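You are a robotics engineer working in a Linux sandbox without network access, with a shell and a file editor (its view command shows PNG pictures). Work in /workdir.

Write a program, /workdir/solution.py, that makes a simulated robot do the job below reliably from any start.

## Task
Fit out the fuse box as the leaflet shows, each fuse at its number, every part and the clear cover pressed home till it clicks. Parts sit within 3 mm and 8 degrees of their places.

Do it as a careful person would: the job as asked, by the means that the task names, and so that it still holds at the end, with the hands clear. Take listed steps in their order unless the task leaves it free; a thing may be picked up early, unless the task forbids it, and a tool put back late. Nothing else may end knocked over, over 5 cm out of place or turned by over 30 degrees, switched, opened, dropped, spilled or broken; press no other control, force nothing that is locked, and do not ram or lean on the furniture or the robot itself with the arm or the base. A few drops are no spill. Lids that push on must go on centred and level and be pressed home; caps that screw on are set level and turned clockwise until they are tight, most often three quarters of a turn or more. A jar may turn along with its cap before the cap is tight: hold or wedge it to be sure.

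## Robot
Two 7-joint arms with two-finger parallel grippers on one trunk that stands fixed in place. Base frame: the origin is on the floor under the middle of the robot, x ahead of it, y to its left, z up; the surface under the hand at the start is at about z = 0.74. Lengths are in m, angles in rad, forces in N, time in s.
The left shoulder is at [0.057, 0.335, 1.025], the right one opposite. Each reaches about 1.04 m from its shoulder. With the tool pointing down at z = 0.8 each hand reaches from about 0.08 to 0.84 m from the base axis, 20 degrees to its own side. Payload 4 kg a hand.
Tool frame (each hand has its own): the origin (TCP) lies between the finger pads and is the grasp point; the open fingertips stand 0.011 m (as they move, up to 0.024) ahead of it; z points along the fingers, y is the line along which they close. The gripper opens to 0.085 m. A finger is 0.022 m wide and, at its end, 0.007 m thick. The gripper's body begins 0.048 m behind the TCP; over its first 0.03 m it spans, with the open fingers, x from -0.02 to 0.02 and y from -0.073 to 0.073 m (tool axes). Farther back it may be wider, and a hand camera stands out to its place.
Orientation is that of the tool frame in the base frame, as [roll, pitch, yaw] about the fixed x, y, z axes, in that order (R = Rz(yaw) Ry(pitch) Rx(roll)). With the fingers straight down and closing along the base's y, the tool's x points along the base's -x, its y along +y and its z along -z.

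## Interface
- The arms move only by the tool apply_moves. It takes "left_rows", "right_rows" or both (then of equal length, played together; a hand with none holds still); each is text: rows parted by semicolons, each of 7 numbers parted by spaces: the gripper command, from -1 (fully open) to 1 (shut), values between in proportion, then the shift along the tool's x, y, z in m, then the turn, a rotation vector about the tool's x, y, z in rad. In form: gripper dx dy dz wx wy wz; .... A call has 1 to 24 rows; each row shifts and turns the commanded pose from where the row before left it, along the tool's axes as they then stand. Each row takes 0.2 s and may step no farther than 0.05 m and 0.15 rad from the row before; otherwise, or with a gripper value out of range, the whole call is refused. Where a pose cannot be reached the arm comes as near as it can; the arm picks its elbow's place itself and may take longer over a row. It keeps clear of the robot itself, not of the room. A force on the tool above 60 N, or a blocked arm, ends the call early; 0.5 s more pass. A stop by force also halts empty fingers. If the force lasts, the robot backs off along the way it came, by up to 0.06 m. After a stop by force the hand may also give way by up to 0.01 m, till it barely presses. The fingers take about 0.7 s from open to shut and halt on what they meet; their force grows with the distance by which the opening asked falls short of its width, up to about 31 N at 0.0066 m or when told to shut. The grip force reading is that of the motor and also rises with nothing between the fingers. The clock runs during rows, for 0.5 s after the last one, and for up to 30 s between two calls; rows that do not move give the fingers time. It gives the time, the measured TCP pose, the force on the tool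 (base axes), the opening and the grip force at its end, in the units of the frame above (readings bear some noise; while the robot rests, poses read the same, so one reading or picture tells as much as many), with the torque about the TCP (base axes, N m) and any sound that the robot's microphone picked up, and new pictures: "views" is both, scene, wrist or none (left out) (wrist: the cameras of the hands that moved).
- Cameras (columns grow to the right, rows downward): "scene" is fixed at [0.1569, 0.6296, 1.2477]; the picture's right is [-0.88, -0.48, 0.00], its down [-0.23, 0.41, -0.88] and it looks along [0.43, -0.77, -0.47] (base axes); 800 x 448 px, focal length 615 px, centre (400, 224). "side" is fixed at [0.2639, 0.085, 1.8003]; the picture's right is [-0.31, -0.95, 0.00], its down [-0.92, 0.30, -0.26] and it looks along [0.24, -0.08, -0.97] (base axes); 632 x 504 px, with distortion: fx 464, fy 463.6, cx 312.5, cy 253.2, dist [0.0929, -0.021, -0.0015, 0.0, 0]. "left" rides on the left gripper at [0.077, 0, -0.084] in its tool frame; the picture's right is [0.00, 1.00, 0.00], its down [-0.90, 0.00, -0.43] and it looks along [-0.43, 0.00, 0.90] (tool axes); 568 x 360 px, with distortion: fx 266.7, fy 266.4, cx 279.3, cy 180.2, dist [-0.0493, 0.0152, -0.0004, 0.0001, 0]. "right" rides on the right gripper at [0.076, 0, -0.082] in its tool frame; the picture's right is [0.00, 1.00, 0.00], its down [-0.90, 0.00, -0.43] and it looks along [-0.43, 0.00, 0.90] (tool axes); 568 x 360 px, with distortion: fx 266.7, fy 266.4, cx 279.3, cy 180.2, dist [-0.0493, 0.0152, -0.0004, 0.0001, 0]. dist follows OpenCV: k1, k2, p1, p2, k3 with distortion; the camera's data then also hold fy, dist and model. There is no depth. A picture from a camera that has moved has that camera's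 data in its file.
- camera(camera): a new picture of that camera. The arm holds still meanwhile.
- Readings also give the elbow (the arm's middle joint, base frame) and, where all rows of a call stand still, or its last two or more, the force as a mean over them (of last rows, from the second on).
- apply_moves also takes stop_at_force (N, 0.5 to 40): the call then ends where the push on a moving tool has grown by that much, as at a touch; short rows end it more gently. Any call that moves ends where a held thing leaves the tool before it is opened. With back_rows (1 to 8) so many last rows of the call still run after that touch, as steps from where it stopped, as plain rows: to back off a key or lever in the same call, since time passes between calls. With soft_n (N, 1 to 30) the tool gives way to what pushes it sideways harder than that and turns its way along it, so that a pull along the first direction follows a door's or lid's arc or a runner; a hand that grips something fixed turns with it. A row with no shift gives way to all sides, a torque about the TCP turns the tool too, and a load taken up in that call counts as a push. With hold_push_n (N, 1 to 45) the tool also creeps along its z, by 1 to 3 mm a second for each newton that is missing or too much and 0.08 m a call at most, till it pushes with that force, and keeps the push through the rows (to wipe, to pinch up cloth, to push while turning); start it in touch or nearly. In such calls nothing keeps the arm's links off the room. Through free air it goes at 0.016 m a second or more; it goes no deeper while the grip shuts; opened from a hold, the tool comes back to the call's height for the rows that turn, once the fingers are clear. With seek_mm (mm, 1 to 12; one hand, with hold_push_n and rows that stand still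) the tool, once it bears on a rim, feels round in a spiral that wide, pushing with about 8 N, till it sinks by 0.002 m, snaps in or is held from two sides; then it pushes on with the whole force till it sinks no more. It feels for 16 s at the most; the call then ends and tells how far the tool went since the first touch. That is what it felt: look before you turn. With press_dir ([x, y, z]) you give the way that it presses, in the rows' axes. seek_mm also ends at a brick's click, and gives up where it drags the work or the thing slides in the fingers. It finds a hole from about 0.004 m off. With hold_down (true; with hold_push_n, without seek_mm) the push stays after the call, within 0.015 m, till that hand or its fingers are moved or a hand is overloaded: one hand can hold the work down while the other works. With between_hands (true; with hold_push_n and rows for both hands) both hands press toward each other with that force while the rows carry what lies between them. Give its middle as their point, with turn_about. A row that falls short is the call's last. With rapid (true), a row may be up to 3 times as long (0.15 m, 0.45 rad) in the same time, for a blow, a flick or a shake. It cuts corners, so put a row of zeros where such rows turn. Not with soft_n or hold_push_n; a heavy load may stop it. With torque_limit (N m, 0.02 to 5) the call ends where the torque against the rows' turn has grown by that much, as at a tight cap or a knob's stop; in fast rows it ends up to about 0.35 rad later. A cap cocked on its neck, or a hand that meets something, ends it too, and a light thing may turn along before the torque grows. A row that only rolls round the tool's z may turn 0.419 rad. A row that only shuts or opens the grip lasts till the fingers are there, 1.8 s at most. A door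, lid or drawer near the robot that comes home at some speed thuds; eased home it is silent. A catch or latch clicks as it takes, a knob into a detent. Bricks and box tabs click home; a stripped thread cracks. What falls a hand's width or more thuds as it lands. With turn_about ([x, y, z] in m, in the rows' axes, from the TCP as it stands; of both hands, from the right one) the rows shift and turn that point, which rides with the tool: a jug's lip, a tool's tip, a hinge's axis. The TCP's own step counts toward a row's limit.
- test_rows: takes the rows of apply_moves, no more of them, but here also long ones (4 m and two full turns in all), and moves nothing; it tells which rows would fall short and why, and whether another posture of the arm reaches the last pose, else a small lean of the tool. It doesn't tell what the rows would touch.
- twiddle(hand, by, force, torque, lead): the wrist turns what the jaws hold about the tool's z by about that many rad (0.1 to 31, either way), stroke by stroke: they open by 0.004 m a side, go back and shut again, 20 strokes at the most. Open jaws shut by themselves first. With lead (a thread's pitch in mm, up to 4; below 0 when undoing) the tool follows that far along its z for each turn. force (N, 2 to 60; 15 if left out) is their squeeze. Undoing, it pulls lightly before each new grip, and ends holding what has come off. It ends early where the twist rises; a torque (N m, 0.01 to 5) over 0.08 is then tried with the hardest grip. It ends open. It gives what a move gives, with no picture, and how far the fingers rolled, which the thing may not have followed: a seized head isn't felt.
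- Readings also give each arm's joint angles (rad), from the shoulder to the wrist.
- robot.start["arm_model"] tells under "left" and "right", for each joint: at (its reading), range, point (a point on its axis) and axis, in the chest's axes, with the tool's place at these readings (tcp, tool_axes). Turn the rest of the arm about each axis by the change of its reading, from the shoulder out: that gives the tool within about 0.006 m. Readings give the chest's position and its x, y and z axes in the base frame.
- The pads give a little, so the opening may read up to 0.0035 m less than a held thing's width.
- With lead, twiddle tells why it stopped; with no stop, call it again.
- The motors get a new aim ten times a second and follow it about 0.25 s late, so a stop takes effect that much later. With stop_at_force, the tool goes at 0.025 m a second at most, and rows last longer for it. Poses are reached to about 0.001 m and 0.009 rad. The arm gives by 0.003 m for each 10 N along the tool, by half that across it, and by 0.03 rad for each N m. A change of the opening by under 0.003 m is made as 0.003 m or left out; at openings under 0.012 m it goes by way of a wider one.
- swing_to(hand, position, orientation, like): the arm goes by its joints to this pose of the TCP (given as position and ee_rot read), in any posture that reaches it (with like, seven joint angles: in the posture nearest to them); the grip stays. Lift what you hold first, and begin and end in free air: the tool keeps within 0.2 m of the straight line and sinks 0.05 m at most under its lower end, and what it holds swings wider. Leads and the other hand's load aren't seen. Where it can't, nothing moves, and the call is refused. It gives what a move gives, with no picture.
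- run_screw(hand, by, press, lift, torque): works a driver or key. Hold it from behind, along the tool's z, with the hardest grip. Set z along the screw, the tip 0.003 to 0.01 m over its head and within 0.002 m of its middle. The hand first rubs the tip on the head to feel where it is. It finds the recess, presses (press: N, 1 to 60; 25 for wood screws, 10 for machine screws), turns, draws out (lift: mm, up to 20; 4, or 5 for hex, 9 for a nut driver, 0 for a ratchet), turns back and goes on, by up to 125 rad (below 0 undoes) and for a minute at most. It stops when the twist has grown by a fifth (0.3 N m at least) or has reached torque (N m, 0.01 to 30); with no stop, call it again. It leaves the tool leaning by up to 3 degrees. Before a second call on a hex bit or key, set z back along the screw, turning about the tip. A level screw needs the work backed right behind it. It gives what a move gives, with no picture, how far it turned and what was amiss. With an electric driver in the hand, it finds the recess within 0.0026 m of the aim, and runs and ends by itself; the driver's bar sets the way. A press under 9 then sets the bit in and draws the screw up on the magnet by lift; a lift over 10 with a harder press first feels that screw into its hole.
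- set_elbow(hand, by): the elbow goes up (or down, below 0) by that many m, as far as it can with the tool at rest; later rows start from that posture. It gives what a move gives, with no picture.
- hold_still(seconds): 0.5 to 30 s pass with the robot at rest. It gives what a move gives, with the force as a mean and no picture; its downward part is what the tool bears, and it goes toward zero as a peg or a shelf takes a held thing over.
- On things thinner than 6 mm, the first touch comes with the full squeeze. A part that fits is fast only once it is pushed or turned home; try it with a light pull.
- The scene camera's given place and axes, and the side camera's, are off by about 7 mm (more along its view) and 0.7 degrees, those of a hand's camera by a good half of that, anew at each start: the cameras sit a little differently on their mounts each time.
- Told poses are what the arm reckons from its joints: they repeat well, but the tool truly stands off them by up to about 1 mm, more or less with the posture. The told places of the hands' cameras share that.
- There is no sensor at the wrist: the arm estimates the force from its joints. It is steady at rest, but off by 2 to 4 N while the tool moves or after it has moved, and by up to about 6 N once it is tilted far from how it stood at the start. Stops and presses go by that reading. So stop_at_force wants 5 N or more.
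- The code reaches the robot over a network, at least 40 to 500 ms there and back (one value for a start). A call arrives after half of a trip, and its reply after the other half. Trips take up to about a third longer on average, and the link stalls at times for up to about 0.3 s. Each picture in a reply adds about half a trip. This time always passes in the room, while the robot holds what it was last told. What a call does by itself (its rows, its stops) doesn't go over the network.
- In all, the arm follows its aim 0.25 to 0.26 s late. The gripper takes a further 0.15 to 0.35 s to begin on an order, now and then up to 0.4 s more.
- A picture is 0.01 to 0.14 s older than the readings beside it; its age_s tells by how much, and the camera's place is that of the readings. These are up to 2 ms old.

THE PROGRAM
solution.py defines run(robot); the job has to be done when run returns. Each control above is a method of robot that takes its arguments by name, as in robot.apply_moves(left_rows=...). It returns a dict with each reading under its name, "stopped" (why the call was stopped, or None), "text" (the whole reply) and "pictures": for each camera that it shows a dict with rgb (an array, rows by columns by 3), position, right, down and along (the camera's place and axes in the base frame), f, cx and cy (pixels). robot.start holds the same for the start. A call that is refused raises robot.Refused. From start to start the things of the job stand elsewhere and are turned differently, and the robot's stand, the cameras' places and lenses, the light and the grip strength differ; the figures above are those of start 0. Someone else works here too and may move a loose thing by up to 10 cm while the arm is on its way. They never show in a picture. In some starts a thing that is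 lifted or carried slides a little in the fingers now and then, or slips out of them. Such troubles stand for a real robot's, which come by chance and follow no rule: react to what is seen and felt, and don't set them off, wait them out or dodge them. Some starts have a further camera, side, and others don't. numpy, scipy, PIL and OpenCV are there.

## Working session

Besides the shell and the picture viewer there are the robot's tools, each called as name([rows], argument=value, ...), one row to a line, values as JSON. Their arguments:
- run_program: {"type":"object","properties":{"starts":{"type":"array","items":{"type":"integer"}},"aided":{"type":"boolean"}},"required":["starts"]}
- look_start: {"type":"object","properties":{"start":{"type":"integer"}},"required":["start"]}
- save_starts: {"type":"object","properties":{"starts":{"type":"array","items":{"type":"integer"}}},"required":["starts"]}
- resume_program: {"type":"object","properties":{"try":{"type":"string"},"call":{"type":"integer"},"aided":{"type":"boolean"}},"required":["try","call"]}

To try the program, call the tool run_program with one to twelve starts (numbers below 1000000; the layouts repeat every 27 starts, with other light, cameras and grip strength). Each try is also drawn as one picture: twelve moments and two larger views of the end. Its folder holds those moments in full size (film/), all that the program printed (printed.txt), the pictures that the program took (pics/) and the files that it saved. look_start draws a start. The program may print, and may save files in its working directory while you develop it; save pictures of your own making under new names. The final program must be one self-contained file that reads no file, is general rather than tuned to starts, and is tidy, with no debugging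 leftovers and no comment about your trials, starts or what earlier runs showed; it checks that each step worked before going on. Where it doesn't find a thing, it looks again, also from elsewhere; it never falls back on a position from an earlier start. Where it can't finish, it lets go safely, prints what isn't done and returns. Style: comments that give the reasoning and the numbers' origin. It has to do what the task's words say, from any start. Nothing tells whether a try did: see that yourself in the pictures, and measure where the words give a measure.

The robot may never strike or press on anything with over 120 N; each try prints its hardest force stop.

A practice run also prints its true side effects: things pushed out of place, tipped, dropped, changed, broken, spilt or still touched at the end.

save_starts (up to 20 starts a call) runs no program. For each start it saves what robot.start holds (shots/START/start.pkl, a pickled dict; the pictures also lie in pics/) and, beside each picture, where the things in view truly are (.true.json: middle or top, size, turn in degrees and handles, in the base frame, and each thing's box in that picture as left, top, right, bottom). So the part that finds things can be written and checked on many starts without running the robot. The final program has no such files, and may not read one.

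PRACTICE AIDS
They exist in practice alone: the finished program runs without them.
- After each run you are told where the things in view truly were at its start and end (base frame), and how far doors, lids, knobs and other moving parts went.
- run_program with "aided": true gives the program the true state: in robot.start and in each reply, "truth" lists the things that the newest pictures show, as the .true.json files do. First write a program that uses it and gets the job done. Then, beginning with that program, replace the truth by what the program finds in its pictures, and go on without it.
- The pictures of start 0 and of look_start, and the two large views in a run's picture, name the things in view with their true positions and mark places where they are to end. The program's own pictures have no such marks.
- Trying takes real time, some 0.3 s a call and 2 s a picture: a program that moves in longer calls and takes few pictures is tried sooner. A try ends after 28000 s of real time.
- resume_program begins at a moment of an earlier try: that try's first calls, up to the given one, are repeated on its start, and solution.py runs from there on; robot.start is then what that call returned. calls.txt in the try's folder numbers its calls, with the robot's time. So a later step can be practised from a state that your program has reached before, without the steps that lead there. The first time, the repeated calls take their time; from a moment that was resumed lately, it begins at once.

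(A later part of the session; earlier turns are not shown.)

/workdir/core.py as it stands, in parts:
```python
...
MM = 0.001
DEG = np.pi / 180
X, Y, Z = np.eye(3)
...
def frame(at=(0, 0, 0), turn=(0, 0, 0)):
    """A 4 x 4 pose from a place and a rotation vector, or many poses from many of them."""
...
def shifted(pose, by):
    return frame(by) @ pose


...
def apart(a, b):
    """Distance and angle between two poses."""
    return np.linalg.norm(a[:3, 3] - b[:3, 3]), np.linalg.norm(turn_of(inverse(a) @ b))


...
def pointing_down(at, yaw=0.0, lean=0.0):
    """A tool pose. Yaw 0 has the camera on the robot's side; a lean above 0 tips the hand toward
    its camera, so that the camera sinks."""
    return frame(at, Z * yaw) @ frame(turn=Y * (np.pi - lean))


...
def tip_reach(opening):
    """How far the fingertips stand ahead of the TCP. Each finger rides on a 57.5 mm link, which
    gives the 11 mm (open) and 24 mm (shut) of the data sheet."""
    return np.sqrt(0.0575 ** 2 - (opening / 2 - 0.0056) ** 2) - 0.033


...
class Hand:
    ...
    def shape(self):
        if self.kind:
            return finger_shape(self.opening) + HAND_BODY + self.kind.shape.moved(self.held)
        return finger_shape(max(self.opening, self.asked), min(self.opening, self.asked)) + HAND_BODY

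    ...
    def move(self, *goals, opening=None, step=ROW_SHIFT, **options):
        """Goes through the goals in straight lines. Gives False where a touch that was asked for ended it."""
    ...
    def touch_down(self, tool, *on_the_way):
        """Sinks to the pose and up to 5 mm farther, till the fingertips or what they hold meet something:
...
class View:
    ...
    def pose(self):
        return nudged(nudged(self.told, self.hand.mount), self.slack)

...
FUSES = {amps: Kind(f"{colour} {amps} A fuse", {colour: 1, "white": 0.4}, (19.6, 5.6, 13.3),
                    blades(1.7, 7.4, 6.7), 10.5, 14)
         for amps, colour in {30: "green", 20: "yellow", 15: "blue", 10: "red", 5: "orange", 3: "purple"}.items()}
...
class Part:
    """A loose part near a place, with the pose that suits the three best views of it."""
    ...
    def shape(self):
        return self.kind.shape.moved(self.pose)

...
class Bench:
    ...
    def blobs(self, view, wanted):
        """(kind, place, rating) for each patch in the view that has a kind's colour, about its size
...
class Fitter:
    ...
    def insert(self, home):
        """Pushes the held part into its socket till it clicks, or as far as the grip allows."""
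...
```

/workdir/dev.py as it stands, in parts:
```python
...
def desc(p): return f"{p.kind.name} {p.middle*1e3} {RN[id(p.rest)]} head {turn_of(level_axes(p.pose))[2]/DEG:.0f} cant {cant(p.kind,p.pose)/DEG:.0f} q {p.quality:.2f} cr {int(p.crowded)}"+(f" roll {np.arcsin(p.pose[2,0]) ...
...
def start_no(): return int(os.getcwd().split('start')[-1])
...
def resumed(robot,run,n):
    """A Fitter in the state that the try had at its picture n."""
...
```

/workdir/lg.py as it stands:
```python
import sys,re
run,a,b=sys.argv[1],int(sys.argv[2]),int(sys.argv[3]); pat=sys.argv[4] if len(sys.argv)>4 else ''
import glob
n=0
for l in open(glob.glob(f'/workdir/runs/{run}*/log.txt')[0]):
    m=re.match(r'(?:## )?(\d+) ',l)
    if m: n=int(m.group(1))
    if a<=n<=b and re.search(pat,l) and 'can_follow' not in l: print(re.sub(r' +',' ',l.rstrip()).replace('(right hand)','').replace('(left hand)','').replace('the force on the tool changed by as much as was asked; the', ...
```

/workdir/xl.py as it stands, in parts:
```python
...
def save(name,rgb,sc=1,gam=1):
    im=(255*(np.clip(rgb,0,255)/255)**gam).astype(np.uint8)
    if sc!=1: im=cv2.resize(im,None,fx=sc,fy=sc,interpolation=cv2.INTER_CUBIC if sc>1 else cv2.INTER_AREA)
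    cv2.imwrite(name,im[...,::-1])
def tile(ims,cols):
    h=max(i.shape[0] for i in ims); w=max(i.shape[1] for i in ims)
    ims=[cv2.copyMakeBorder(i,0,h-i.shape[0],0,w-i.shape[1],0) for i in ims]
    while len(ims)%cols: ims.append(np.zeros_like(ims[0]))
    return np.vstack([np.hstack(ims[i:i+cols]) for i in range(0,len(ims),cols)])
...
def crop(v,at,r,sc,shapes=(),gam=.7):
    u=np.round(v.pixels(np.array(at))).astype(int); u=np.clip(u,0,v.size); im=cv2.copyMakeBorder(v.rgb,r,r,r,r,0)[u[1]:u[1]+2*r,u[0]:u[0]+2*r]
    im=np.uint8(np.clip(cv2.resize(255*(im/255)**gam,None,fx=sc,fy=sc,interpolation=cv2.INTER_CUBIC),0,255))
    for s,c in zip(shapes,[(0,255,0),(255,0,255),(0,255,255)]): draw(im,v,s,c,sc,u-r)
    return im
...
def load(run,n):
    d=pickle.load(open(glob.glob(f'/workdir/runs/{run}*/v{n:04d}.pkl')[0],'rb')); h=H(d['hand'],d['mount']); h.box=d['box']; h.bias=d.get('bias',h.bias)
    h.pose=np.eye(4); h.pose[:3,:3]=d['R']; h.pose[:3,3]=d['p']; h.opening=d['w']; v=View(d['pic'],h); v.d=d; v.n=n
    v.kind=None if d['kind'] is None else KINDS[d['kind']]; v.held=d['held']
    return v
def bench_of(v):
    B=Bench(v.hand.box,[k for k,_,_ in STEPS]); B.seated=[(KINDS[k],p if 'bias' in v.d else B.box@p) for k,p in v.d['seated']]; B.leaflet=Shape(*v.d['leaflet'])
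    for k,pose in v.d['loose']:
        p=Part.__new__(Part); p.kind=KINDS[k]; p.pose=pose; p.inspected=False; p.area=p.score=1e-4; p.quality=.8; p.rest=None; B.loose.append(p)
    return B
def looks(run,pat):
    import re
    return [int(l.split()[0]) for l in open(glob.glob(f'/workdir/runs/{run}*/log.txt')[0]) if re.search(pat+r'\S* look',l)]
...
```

resume_program(try="031_start33", call=156, aided=true)

```text
start 33: the program ran to its end; ended at 269 s after 6 calls; force stops 0; side effects: none; picture: runs/032_start33/film.png
truly, at the start (base frame, m): green thirty amp fuse middle [0.482, 0.267, 0.743], turned 92.0 degrees; blue fifteen amp fuse middle [0.441, 0.127, 0.743], turned 177.0 degrees; red ten amp fuse middle [0.7, 0.107, 0.743], turned -41.0 degrees; orange five amp fuse middle [0.395, 0.278, 0.743], turned 150.0 degrees; yellow twenty amp fuse middle [0.48, 0.118, 0.743], turned -1.0 degrees; red ten amp fuse middle [0.539, 0.298, 0.759], turned -23.0 degrees; purple three amp fuse middle [0.576, 0.235, 0.743], turned -144.0 degrees; blue fifteen amp fuse middle [0.488, 0.336, 0.743], turned -46.0 degrees; black relay middle [0.747, -0.152, 0.747], turned 15.0 degrees; white relay middle [0.503, -0.549, 0.747], turned 153.0 degrees; white relay middle [0.675, -0.2, 0.747], turned -103.0 degrees; black relay middle [0.454, -0.279, 0.747], turned 4.0 degrees; round flasher middle [0.793, -0.311, 0.754], turned -58.0 degrees; brown diode middle [0.722, -0.035, 0.745], turned -147.0 degrees; blue igniter middle [0.381, -0.348, 0.752], turned 42.0 degrees; clear fuse cover middle [0.761, 0.235, 0.753], turned 157.0 degrees
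truly, at the end (base frame, m): green thirty amp fuse middle [0.482, 0.267, 0.743], turned 92.0 degrees; blue fifteen amp fuse middle [0.441, 0.127, 0.743], turned 177.0 degrees; red ten amp fuse middle [0.7, 0.107, 0.743], turned -41.0 degrees; orange five amp fuse middle [0.395, 0.278, 0.743], turned 150.0 degrees; yellow twenty amp fuse middle [0.48, 0.118, 0.743], turned -1.0 degrees; red ten amp fuse middle [0.539, 0.298, 0.761], turned -23.0 degrees; purple three amp fuse middle [0.576, 0.235, 0.743], turned -144.0 degrees; blue fifteen amp fuse middle [0.488, 0.336, 0.743], turned -46.0 degrees; black relay middle [0.747, -0.152, 0.747], turned 15.0 degrees; white relay middle [0.503, -0.549, 0.747], turned 153.0 degrees; white relay middle [0.397, 0.048, 0.747], turned 90.0 degrees; black relay middle [0.454, -0.279, 0.747], turned 4.0 degrees; round flasher middle [0.793, -0.311, 0.754], turned -58.0 degrees; brown diode middle [0.722, -0.035, 0.745], turned -147.0 degrees; blue igniter middle [0.381, -0.348, 0.752], turned 42.0 degrees; clear fuse cover middle [0.761, 0.235, 0.753], turned 157.0 degrees
10 0 dz 0.7 w 19.9 F [  2.  -2. -11.] T [-0.1  0.1 -0.1] None
18 0 dz 1.5 w 19.9 F [  4.  -2. -17.] T [-0.2  0.1 -0.1] None
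18 0 dz 1.8 w 19.9 F [  4.  -2. -20.] T [-0.2  0.  -0.1] None
18 8 dz 6.7 w 19.9 F [ -2.  -2. -15.] T [-0.2  0.1 -0.6] None
18 8 dz 22.9 w 0.0 F [0. 0. 1.] T [ 0.   0.  -0.2] stopped in row 11 (left hand): the held thing left the tool; the commanded pose is now the measured one
```

```bash
cd /workdir && cat > solution.py <<'E'
import sys; sys.path.insert(0,'/workdir')
import dev
from dev import *
def run(robot):
    s=start_no(); run,n={33:('031_start33',156),50:('031_start50',156)}[s]
    F=resumed(robot,run,n); h=F.left; out=[]; at={33:(.539,.298,.759),50:(.543,.187,.759)}[s]
    def tr():
        r=robot.camera(camera='left'); T=r['truth']; T=T['things'] if isinstance(T,dict) else T
        return min(T,key=lambda q:np.linalg.norm(np.array(q['centre'])-at))
    def note(tag):
        t=tr(); out.append(f"{tag} dz {(h.pose[2,3]-z0)*1e3:.1f} w {h.opening*1e3:.1f} F {np.round(h.reply['left_wrist_force'])} {str(h.reply['stopped'])[20:50]} {np.array(t['centre'])*1e3} y{t['yaw']} t{t['tilt']}"); return t
    h.move(opening=.032); z0=h.pose[2,3]; t=note('start')
    yaw=t['yaw']*DEG
    tool=min((pointing_down(np.r_[t['centre'][:2],.7545+tip_reach(.02)],yaw+k*np.pi/2) for k in range(4)),key=lambda T:apart(T,h.pose)[1])
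    h.move(shifted(tool,Z*.006)); h.touch_down(tool); h.move(opening=0); z0=h.pose[2,3]; note('grip')
    def pull(f,a):
        p=h.pose
        goals=[p@frame(X*a*MM*k) for k in (.5,1,1,.5,-.5,-1,-1,-.5)*2]+[p]
        h.move(*goals,hold_push_n=f,press_dir=(Z@p[:3,:3]).tolist()); note(f'{f} {a}')
    for f,a in ((10,4),(10,8),(18,4),(18,8),(18,12),(28,0),(28,8),(40,0),(40,8)):
        pull(f,a)
        if h.pose[2,3]-z0>.015: break
    builtins.print('\n'.join(out))
E
```

```text
(no output)
```

resume_program(try="031_start33", call=156, aided=true)

```text
start 33: the program ran to its end; ended at 286 s after 18 calls; force stops 0; side effects: fb fuse5 is still touched; picture: runs/033_start33/film.png
truly, at the start (base frame, m): green thirty amp fuse middle [0.482, 0.267, 0.743], turned 92.0 degrees; blue fifteen amp fuse middle [0.441, 0.127, 0.743], turned 177.0 degrees; red ten amp fuse middle [0.7, 0.107, 0.743], turned -41.0 degrees; orange five amp fuse middle [0.395, 0.278, 0.743], turned 150.0 degrees; yellow twenty amp fuse middle [0.48, 0.118, 0.743], turned -1.0 degrees; red ten amp fuse middle [0.539, 0.298, 0.759], turned -23.0 degrees; purple three amp fuse middle [0.576, 0.235, 0.743], turned -144.0 degrees; blue fifteen amp fuse middle [0.488, 0.336, 0.743], turned -46.0 degrees; black relay middle [0.747, -0.152, 0.747], turned 15.0 degrees; white relay middle [0.503, -0.549, 0.747], turned 153.0 degrees; white relay middle [0.675, -0.2, 0.747], turned -103.0 degrees; black relay middle [0.454, -0.279, 0.747], turned 4.0 degrees; round flasher middle [0.793, -0.311, 0.754], turned -58.0 degrees; brown diode middle [0.722, -0.035, 0.745], turned -147.0 degrees; blue igniter middle [0.381, -0.348, 0.752], turned 42.0 degrees; clear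 fuse cover middle [0.761, 0.235, 0.753], turned 157.0 degrees
truly, at the end (base frame, m): green thirty amp fuse middle [0.482, 0.267, 0.743], turned 92.0 degrees; blue fifteen amp fuse middle [0.441, 0.127, 0.743], turned 177.0 degrees; red ten amp fuse middle [0.7, 0.107, 0.743], turned -41.0 degrees; orange five amp fuse middle [0.395, 0.278, 0.743], turned 150.0 degrees; yellow twenty amp fuse middle [0.48, 0.118, 0.743], turned -1.0 degrees; red ten amp fuse middle [0.538, 0.299, 0.788], turned -22.0 degrees; purple three amp fuse middle [0.576, 0.235, 0.743], turned -144.0 degrees; blue fifteen amp fuse middle [0.488, 0.336, 0.743], turned -46.0 degrees; black relay middle [0.747, -0.152, 0.747], turned 15.0 degrees; white relay middle [0.503, -0.549, 0.747], turned 153.0 degrees; white relay middle [0.397, 0.048, 0.747], turned 90.0 degrees; black relay middle [0.454, -0.279, 0.747], turned 4.0 degrees; round flasher middle [0.793, -0.311, 0.754], turned -58.0 degrees; brown diode middle [0.722, -0.035, 0.745], turned -147.0 degrees; blue igniter middle [0.381, -0.348, 0.752], turned 42.0 degrees; clear fuse cover middle [0.761, 0.235, 0.753], turned 157.0 degrees
start dz 0.0 w 31.5 F [-1.  0. -1.]  [539. 298. 758.] y-23.0 t1
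grip dz 0.0 w 19.1 F [-2.  0.  4.]  [539. 298. 758.] y-23.0 t1
10 4 dz 0.3 w 19.1 F [  0.  -2. -13.]  [539. 298. 759.] y-23.0 t1
10 8 dz 0.8 w 19.1 F [  1.  -2. -15.]  [539. 298. 759.] y-23.0 t1
18 4 dz 1.5 w 19.1 F [  1.   1. -21.]  [539. 298. 760.] y-23.0 t1
18 8 dz 2.2 w 19.1 F [  2.   1. -23.]  [539. 298. 761.] y-23.0 t1
18 12 dz 3.1 w 19.1 F [  2.  -0. -23.]  [539. 298. 761.] y-23.0 t1
28 0 dz 30.1 w 19.1 F [ 0.  0. -2.]  [538. 299. 788.] y-22.0 t1
```

```bash
cd /workdir && python lg.py 031_start50 158 170 | cut -c1-120; python - <<'E'
from xl import *
import dev
ns=looks('031_start50','inspect')[-3:]; vs=[load('031_start50',n) for n in ns]; B=bench_of(vs[0]); k=FUSES[20]
print([(p.kind.name,p.middle*1e3) for p in B.loose if p.kind is k])
at=np.array([541.1,186.3,749.4])/1e3
p=Part(k,at,vs,B,True); print(dev.desc(p))
for v in vs: print([(b[0].name,b[1]*1e3) for b in B.blobs(v,None) if b[0] is k])
save('tmp/a.png',tile([crop(v,at,50,3,[p.shape()]) for v in vs],3))
E
```

```text
158 218s persist/rise l 2 [543.6 187.1 865. ] w0.0 F [ 0. -2. -1.]
160 219s persist/inspect l 4 [547.7 180. 823.7] w0.0 F [0. 0. 0.]
161 persist/inspect look
163 224s persist/inspect l 22 [575.4 180.1 822.1] w0.0 F [ 0. 0. -1.]
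164 persist/inspect look
167 231s persist/inspect l 24 [564.7 169.1 822.4] w0.0 F [ 0. -0. 2.]
168 233s persist/inspect l 9 [560.1 165.7 823. ] w0.0 F [ 2. -2. 2.]
169 persist/inspect look
 new yellow 20 A fuse [541.1 186.3 749.4] edge head 172 cant 90 q 0.69 cr 1
 inspected yellow 20 A fuse -> None
## 169 t=233 cpu=50 real=342 Not fitted: yellow 20 A fuse
170 238s persist/rise l 2 [560.2 164.6 862.7] w0.0 F [ 2. -1. 1.]
[('yellow 20 A fuse', array([560. , 180.6, 742.4]))]
yellow 20 A fuse [542.8 188.  761.4] free head 68 cant 84 q 0.86 cr 1
[('yellow 20 A fuse', array([556.9, 191.5, 744.6]))]
[]
[('yellow 20 A fuse', array([541.8, 187. , 758.6]))]
```

View /workdir/tmp/a.png

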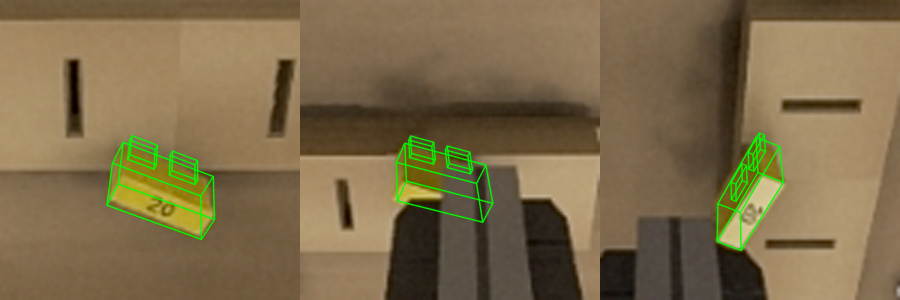

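```bash
cd /workdir && wc -l src/*.py core.py dev.py && cat solution.py && cat build.sh
```

```text
   153 src/a_base.py
   206 src/b_hand.py
   218 src/c_see.py
    96 src/d_box.py
   242 src/e_parts.py
   138 src/f_bench.py
   111 src/g_grips.py
   437 src/h_work.py
  1601 core.py
   132 dev.py
  3334 total
import sys; sys.path.insert(0,'/workdir')
import dev
from dev import *
def run(robot):
    s=start_no(); run,n={33:('031_start33',156),50:('031_start50',156)}[s]
    F=resumed(robot,run,n); h=F.left; out=[]; at={33:(.539,.298,.759),50:(.543,.187,.759)}[s]
    def tr():
        r=robot.camera(camera='left'); T=r['truth']; T=T['things'] if isinstance(T,dict) else T
        return min(T,key=lambda q:np.linalg.norm(np.array(q['centre'])-at))
    def note(tag):
        t=tr(); out.append(f"{tag} dz {(h.pose[2,3]-z0)*1e3:.1f} w {h.opening*1e3:.1f} F {np.round(h.reply['left_wrist_force'])} {str(h.reply['stopped'])[20:50]} {np.array(t['centre'])*1e3} y{t['yaw']} t{t['tilt']}"); return t
    h.move(opening=.032); z0=h.pose[2,3]; t=note('start')
    yaw=t['yaw']*DEG
    tool=min((pointing_down(np.r_[t['centre'][:2],.7545+tip_reach(.02)],yaw+k*np.pi/2) for k in range(4)),key=lambda T:apart(T,h.pose)[1])
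    h.move(shifted(tool,Z*.006)); h.touch_down(tool); h.move(opening=0); z0=h.pose[2,3]; note('grip')
    def pull(f,a):
        p=h.pose
        goals=[p@frame(X*a*MM*k) for k in (.5,1,1,.5,-.5,-1,-1,-.5)*2]+[p]
        h.move(*goals,hold_push_n=f,press_dir=(Z@p[:3,:3]).tolist()); note(f'{f} {a}')
    for f,a in ((10,4),(10,8),(18,4),(18,8),(18,12),(28,0),(28,8),(40,0),(40,8)):
        pull(f,a)
        if h.pose[2,3]-z0>.015: break
    builtins.print('\n'.join(out))
#!/bin/bash
cd /workdir; cat src/*.py > core.py
```

```bash
cd /workdir && cat src/a_base.py src/b_hand.py
```

```text
import functools
import itertools
import re

import cv2
import numpy as np
from scipy.ndimage import map_coordinates
from scipy.spatial.transform import Rotation

MM = 0.001
DEG = np.pi / 180
X, Y, Z = np.eye(3)


# ---------------------------------------------------------------- geometry

def frame(at=(0, 0, 0), turn=(0, 0, 0)):
    """A 4 x 4 pose from a place and a rotation vector, or many poses from many of them."""
    at, turn = np.broadcast_arrays(np.array(at, float), np.array(turn, float))
    pose = np.tile(np.eye(4), (*at.shape[:-1], 1, 1))
    pose[..., :3, :3] = Rotation.from_rotvec(turn.reshape(-1, 3).copy()).as_matrix().reshape(*at.shape, 3)
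    pose[..., :3, 3] = at
    return pose


def inverse(pose):
    return np.linalg.inv(pose)


def place(pose, points):
    return np.asarray(points) @ pose[:3, :3].T + pose[:3, 3]


def turn_of(pose):
    return Rotation.from_matrix(pose[:3, :3]).as_rotvec()


def shifted(pose, by):
    return frame(by) @ pose


def nudged(pose, step):
    """The pose after a small step in its own axes: three shifts in mm, three turns in mrad."""
    return pose @ frame(step[..., :3] * MM, step[..., 3:] * MM)


def apart(a, b):
    """Distance and angle between two poses."""
    return np.linalg.norm(a[:3, 3] - b[:3, 3]), np.linalg.norm(turn_of(inverse(a) @ b))


def between(a, b, share):
    pose = a @ frame(turn=turn_of(inverse(a) @ b) * share)
    pose[:3, 3] = a[:3, 3] + (b[:3, 3] - a[:3, 3]) * share
    return pose


def unit(vectors):
    return vectors / np.maximum(np.linalg.norm(vectors, axis=-1, keepdims=True), 1e-12)


def grid(*axes):
    """All combinations of the values, one to a row."""
    return np.array(list(itertools.product(*axes)), float)


def compass(count, first=0.0):
    """So many level directions, evenly all round."""
    angles = first + np.arange(count) * 2 * np.pi / count
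    return np.c_[np.cos(angles), np.sin(angles), np.zeros(count)]


class Shape:
    """A set of cuboids: the poses of their middles and their half sizes."""

    def __init__(self, poses=(), halves=()):
        self.poses, self.halves = np.reshape(poses, (-1, 4, 4)), np.reshape(halves, (-1, 3))

    @classmethod
    def spans(cls, *cuboids):
        """From the ranges of x, y and z of each cuboid, in mm."""
        low, high = np.moveaxis(np.sort(cuboids) * MM, -1, 0)
        return cls(frame((low + high) / 2), (high - low) / 2)

    def __add__(self, other):
        return Shape(np.r_[self.poses, other.poses], np.r_[self.halves, other.halves])

    def moved(self, pose):
        """The shape at this pose, or its copies at these poses."""
        poses = np.reshape(pose, (-1, 1, 4, 4))
        return type(self)(poses @ self.poses, np.tile(self.halves, (len(poses), 1)))

    def grown(self, by):
        return type(self)(self.poses, self.halves + by)

    def corners(self):
        local = grid(*[(-1, 1)] * 3) * self.halves[:, None]
        return (local @ self.poses[:, :3, :3].transpose(0, 2, 1) + self.poses[:, None, :3, 3]).reshape(-1, 3)

    def near(self, point, reach):
        """Those cuboids that come within about that reach of the point."""
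        local = ((point - self.poses[:, None, :3, 3]) @ self.poses[:, :3, :3])[:, 0]
        keep = (np.abs(local) < self.halves + reach).all(1)
        return Shape(self.poses[keep], self.halves[keep])

    def depths(self, eye, rays):
        """How far along each ray from the eye each cuboid begins (infinite where the ray misses it)."""
        turns = self.poses[:, :3, :3].transpose(0, 2, 1)
        start = np.float32(turns @ (eye - self.poses[:, :3, 3])[..., None])
        ways = (np.float32(turns).reshape(-1, 3) @ np.float32(rays).T).reshape(len(turns), 3, len(rays))
        enter, leave = self.crossings(start, ways + np.float32(1e-12), np.float32(self.halves[..., None]))
        return np.where((enter < leave) & (leave > 0), enter, np.inf)

    @staticmethod
    def crossings(start, ways, halves):
        middle, half = -start / ways, np.abs(halves / ways)
        return (middle - half).max(1), (middle + half).min(1)

    def hides(self, points, eye):
        """Whether the shape stands between the eye and each point."""
        return (self.depths(eye, points - eye) < 1).any(0)

    def gaps(self, poses, other, far=0.03):
        """For each pose of this shape its gap to the other, up to far; below 0 where they overlap.
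        It is the widest gap along the 15 axes that can part two cuboids."""
        own = self.moved(poses)
        reach, other_reach = ((np.abs(s.poses[:, :3, :3]) @ s.halves[..., None])[..., 0] for s in (own, other))
        offsets = other.poses[:, :3, 3] - own.poses[:, None, :3, 3]
        i, j = np.nonzero((np.abs(offsets) < reach[:, None] + other_reach + far).all(-1))
        back = own.poses[i, :3, :3].transpose(0, 2, 1)
        turn, t = back @ other.poses[j, :3, :3], back @ offsets[i, j][..., None]
        a, b, size = own.halves[i][:, :, None], other.halves[j][:, None], np.abs(turn)
        p, q = [1, 2, 0], [2, 0, 1]
        faces = np.abs(t) - a - (size * b).sum(2, keepdims=True)
        other_faces = np.abs((t * turn).sum(1, keepdims=True)) - b - (size * a).sum(1, keepdims=True)
        edges = (np.abs(t[:, q] * turn[:, p] - t[:, p] * turn[:, q]) - a[:, p] * size[:, q] - a[:, q] * size[:, p]
                 - b[..., p] * size[..., q] - b[..., q] * size[..., p])
        edges = np.where(size < 0.999, edges / np.sqrt(np.maximum(1 - turn ** 2, 1e-6)), -np.inf)
        gaps = np.full(len(own.poses) // len(self.poses), far)
        np.minimum.at(gaps, i // len(self.poses), np.maximum(np.maximum(faces, other_faces), edges).max((1, 2)))
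        return gaps


class Can(Shape):
    """Cylinders round the z axes of the cuboids. Only rays tell them from cuboids."""

    @staticmethod
    def crossings(start, ways, halves):
        enter, leave = Shape.crossings(start[:, 2:], ways[:, 2:], halves[:, 2:])
        speed = (ways[:, :2] ** 2).sum(1)
        middle = -(start[:, :2] * ways[:, :2]).sum(1) / speed
        half = np.sqrt(np.maximum(middle ** 2 - ((start[:, :2] ** 2).sum(1) - halves[:, 0] ** 2) / speed, 0))
        return np.maximum(enter, middle - half), np.minimum(leave, middle + half)


# ---------------------------------------------------------------- the robot

FULL_OPENING = 0.085
ROW_SHIFT, ROW_TURN = 0.048, 0.148      # just inside the limits of one row
WRIST_TO_TCP, ARM_REACH = 0.3095, (0.30, 0.722)      # from the arm model; the reach is shoulder to wrist
CAMERA = frame((0.0765, 0, -0.083), -Y * 25.5 * DEG)     # in the tool frame; its z is the line of sight
PAD_HALF_WIDTH = 0.011
NO_PART = 2 * MM        # no part is this thin, wherever it is held
# Pressing down, the arm gives by 0.6 mm for each newton, and also yields away from its shoulder by
# 0.27 of that. A push that is steered as much toward the shoulder puts no side load on the part.
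GIVE, STEER = 0.6 * MM, 0.27


def pointing_down(at, yaw=0.0, lean=0.0):
    """A tool pose. Yaw 0 has the camera on the robot's side; a lean above 0 tips the hand toward
    its camera, so that the camera sinks."""
    return frame(at, Z * yaw) @ frame(turn=Y * (np.pi - lean))


def looking_at(target, distance, yaw, lean):
    """The tool pose whose camera has the target in the middle of its picture."""
    tool = pointing_down((0, 0, 0), yaw, lean)
    return shifted(tool, target - place(tool @ CAMERA, Z * distance))


def tip_reach(opening):
    """How far the fingertips stand ahead of the TCP. Each finger rides on a 57.5 mm link, which
    gives the 11 mm (open) and 24 mm (shut) of the data sheet."""
    return np.sqrt(0.0575 ** 2 - (opening / 2 - 0.0056) ** 2) - 0.033


def finger_shape(opening, narrowest=None):
    """The room that the fingers take between two openings, measured in pictures from the other hand."""
    narrowest = opening if narrowest is None else narrowest
    inner, outer, tip = narrowest / 2 / MM, opening / 2 / MM, tip_reach(narrowest) / MM
    links = [(11, 0, 7.5, -38, 0), (8, 7, 13, -38, -5), (14, 0, 14, -55, -28), (18, 0, 34, -65, -40)]
    return Shape.spans(*[((-x, x), (side * (inner + y0), side * (outer + y1)), (tip + z0, tip + z1))
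                         for x, y0, y1, z0, z1 in links for side in (-1, 1)],
                       *[((-20, 20), (side * inner, side * 75), (-95, tip - 62)) for side in (-1, 1)])


HAND_BODY = Shape.spans(((-20, 20), (-42, 42), (-100, -48)),        # palm
                        ((-38, 38), (-38, 38), (-310, -98)),        # wrist
                        ((-57, -30), (-18, 18), (-120, -79)),       # plug
                        ((38, 82), (-46, 46), (-163, -138)),        # the arm's own sensor head
                        ((61, 99), (-20, 20), (-117, -83)))         # camera


def sweep(a, b, long_way=False):
    """Poses a row apart from a to b: the TCP goes straight while the tool tips over and rolls."""
    axis = np.cross(a[:3, 2], b[:3, 2])
    tip = unit(axis) * np.arctan2(np.linalg.norm(axis), a[:3, 2] @ b[:3, 2])
    roll = turn_of(inverse(frame(turn=tip) @ a) @ b)[2]
    roll -= long_way * np.copysign(2 * np.pi, roll)
    count = int(max(np.hypot(roll, np.linalg.norm(tip)) / ROW_TURN, apart(a, b)[0] / ROW_SHIFT) * 1.01) + 1
    shares = np.arange(1, count + 1)[:, None] / count
    poses = frame(turn=tip * shares) @ a @ frame(turn=Z * roll * shares)
    poses[:, :3, 3] = a[:3, 3] + (b[:3, 3] - a[:3, 3]) * shares
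    return list(poses)


class Setback(Exception):
    """A step did not work out and has to start over. Where a part was lost, its kind and place are given."""

    def __init__(self, message, lost=None):
        super().__init__(message)
        self.lost = lost


class Hand:
    """One arm with its gripper and camera."""

    def __init__(self, robot, name):
        self.robot, self.name = robot, name
        self.side = 1 if name == "left" else -1
        self.shoulder = np.array([0.057, 0.335 * self.side, 1.025])
        self.rest = pointing_down((0.42, 0.5 * self.side, 1.0), -135 * DEG)      # clear of the other arm's work
        self.bias = np.zeros(3)         # by how much this arm's reckoning differs from the right one's
        self.mount = np.zeros(6)        # the camera's true pose against its told one
        self.asked = FULL_OPENING
        self.kind, self.held = None, None       # what it holds, and the pose of that in the tool frame
        self.taken_at = None            # the tool's pose when it took hold of that
        self.clicked = False            # a catch was heard to take, and not heard to let go since
        self.lead = np.zeros(3)         # how far a push has left the commanded pose ahead of the true one
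        self.read(robot.start)

    def read(self, reply):
        self.reply = reply
        self.pose = frame(reply[self.name + "_position"] - self.bias,
                          Rotation.from_euler("xyz", reply[self.name + "_ee_rot"]).as_rotvec())
        self.opening = reply[self.name + "_gripper_width"]
        for sound in re.findall(r"snap|pop", " ".join(re.findall(r"heard:.*", reply["text"]))):
            self.clicked = sound == "snap"

    def shape(self):
        if self.kind:
            return finger_shape(self.opening) + HAND_BODY + self.kind.shape.moved(self.held)
        return finger_shape(max(self.opening, self.asked), min(self.opening, self.asked)) + HAND_BODY

    def in_reach(self, poses, margin=0.0):
        span = np.linalg.norm(poses[..., :3, 3] - poses[..., :3, 2] * WRIST_TO_TCP - self.shoulder, axis=-1)
        return (ARM_REACH[0] + margin < span) & (span < ARM_REACH[1] - margin)

    def rows(self, poses):
        """The rows that lead from the measured pose through these poses."""
        grip = np.clip(1 - 2 * self.asked / FULL_OPENING, -1, 1)
        steps = inverse(np.array([self.pose, *poses[:-1]])) @ poses
        return [" ".join(f"{value:.6f}" for value in (grip, *step[:3, 3], *turn_of(step))) for step in steps]

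    def move(self, *goals, opening=None, step=ROW_SHIFT, **options):
        """Goes through the goals in straight lines. Gives False where a touch that was asked for ended it."""
        self.asked = self.asked if opening is None else min(opening, FULL_OPENING)
        poses = [self.pose]
        for goal in goals or [self.pose]:
            last = poses[-1]
            count = int(max(np.divide(apart(last, goal), (step, ROW_TURN)))) + 1
            poses += [between(last, goal, (k + 1) / count) for k in range(count)]
        rows = self.rows(poses[1:])
        for first in range(0, len(rows), 24):
            try:
                self.read(self.robot.apply_moves(**{self.name + "_rows": "; ".join(rows[first:first + 24])}, **options))
            except self.robot.Refused as refusal:
                raise Setback(f"the {self.name} arm refused: {refusal}") from refusal
            if self.kind and (self.opening < NO_PART or "left the tool" in str(self.reply["stopped"])):
                lost, self.kind, self.held = (self.kind, self.pose[:3, 3]), None, None
                raise Setback("it slipped out of the fingers", lost)
            if self.reply["stopped"]:
                self.lead = np.zeros(3)
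                if not options:
                    raise Setback(f"the {self.name} arm stopped: {self.reply['stopped']}")
                return False
        return True

    def rise(self, by):
        """Goes straight up. After a push, the commanded pose first comes back to the true one."""
        eased, self.lead = shifted(self.pose, -self.lead), np.zeros(3)
        self.move(eased, shifted(eased, Z * by))

    def touch_down(self, tool, *on_the_way):
        """Sinks to the pose and up to 5 mm farther, till the fingertips or what they hold meet something:
        a touch gives the height more exactly than the arm's reckoning does. Gives whether it got that low."""
        for _ in range(3):      # friction in the joints may pass for a touch
            self.move(*on_the_way, shifted(tool, -Z * 5 * MM), step=2 * MM, stop_at_force=6)
            if self.pose[2, 3] < tool[2, 3] + 2 * MM:
                break
        return self.pose[2, 3] < tool[2, 3] + 3.5 * MM

    def push(self, force, *goals, steer=STEER):
        """Presses down with this force, on the spot or along the goals."""
        way = unit(-Z + steer * unit((self.shoulder - self.pose[:3, 3]) * (1, 1, 0)))
        self.lead = way * force * GIVE
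        self.move(*(goals or [self.pose] * 6), step=2.5 * MM, hold_push_n=force,
                  press_dir=(way @ self.pose[:3, :3]).tolist())

    def can_follow(self, path):
        """Asks the robot whether its joints allow the path."""
        picks = np.unique(np.linspace(0, len(path) - 1, 24).round().astype(int))
        rows = "; ".join(self.rows([path[k] for k in picks]))
        return "every row is in reach" in self.robot.test_rows(**{self.name + "_rows": rows})["text"]

    def paths(self, goal, obstacles):
        """Ways to the goal that clear the obstacles, for either way of rolling the lowest one."""
        shape = self.shape()
        # The arm lags and cuts corners, so it gets 20 mm of room wherever its ends have as much.
        room = shape.gaps([self.pose, goal], obstacles, 0.021).min() - MM
        for long_way in (False, True):
            for height in (0, 0.83, 0.87, 0.93, 1.0):
                up, over = (shifted(pose, Z * max(0, height - pose[2, 3])) for pose in (self.pose, goal))
                rise = sweep(self.pose, up) if height > self.pose[2, 3] else []
                sink = sweep(over, goal) if height > goal[2, 3] else []
                path = rise + sweep(up, over, long_way) + sink
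                if shape.gaps(path, obstacles, 0.021).min() >= room:
                    yield path
                    break

    def reach(self, goal, obstacles, then=()):
        """Takes the first clear path that the joints allow, with the poses that are to follow it.
        Gives whether the hand arrived."""
        if not self.in_reach(np.array([goal, *then])).all():
            return False
        path = next((path for path in self.paths(goal, obstacles) if self.can_follow([*path, *then])), None)
        if path is not None:
            self.move(*path)
        return path is not None and self.at(goal)

    def at(self, goal):
        distance, angle = apart(self.pose, goal)
        return distance < 0.012 and angle < 0.06

    def park(self, obstacles):
        """Goes to its resting place and there untwists the arm, where that has wound itself up."""
        if not self.at(self.rest) and not self.reach(self.rest, obstacles):
            self.move(shifted(self.pose, (-0.05, 0, max(0, 0.97 - self.pose[2, 3]))))
        easy = [0.4 * -self.side, 0.35, 0, 1.7, 0, 1.1, 0]      # elbow up, each joint far from its stops
        joints = np.subtract(self.reply[self.name + "_joint angles"], easy)
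        if not self.at(self.rest) or np.abs(joints).max() > 1.2:
            try:
                self.read(self.robot.swing_to(hand=self.name, position=self.rest[:3, 3].tolist(), like=easy,
                                              orientation=Rotation.from_matrix(self.rest[:3, :3]).as_euler("xyz").tolist()))
            except self.robot.Refused:
                pass

    def look(self):
        return View(self.robot.camera(camera=self.name)["pictures"][self.name], self)
```

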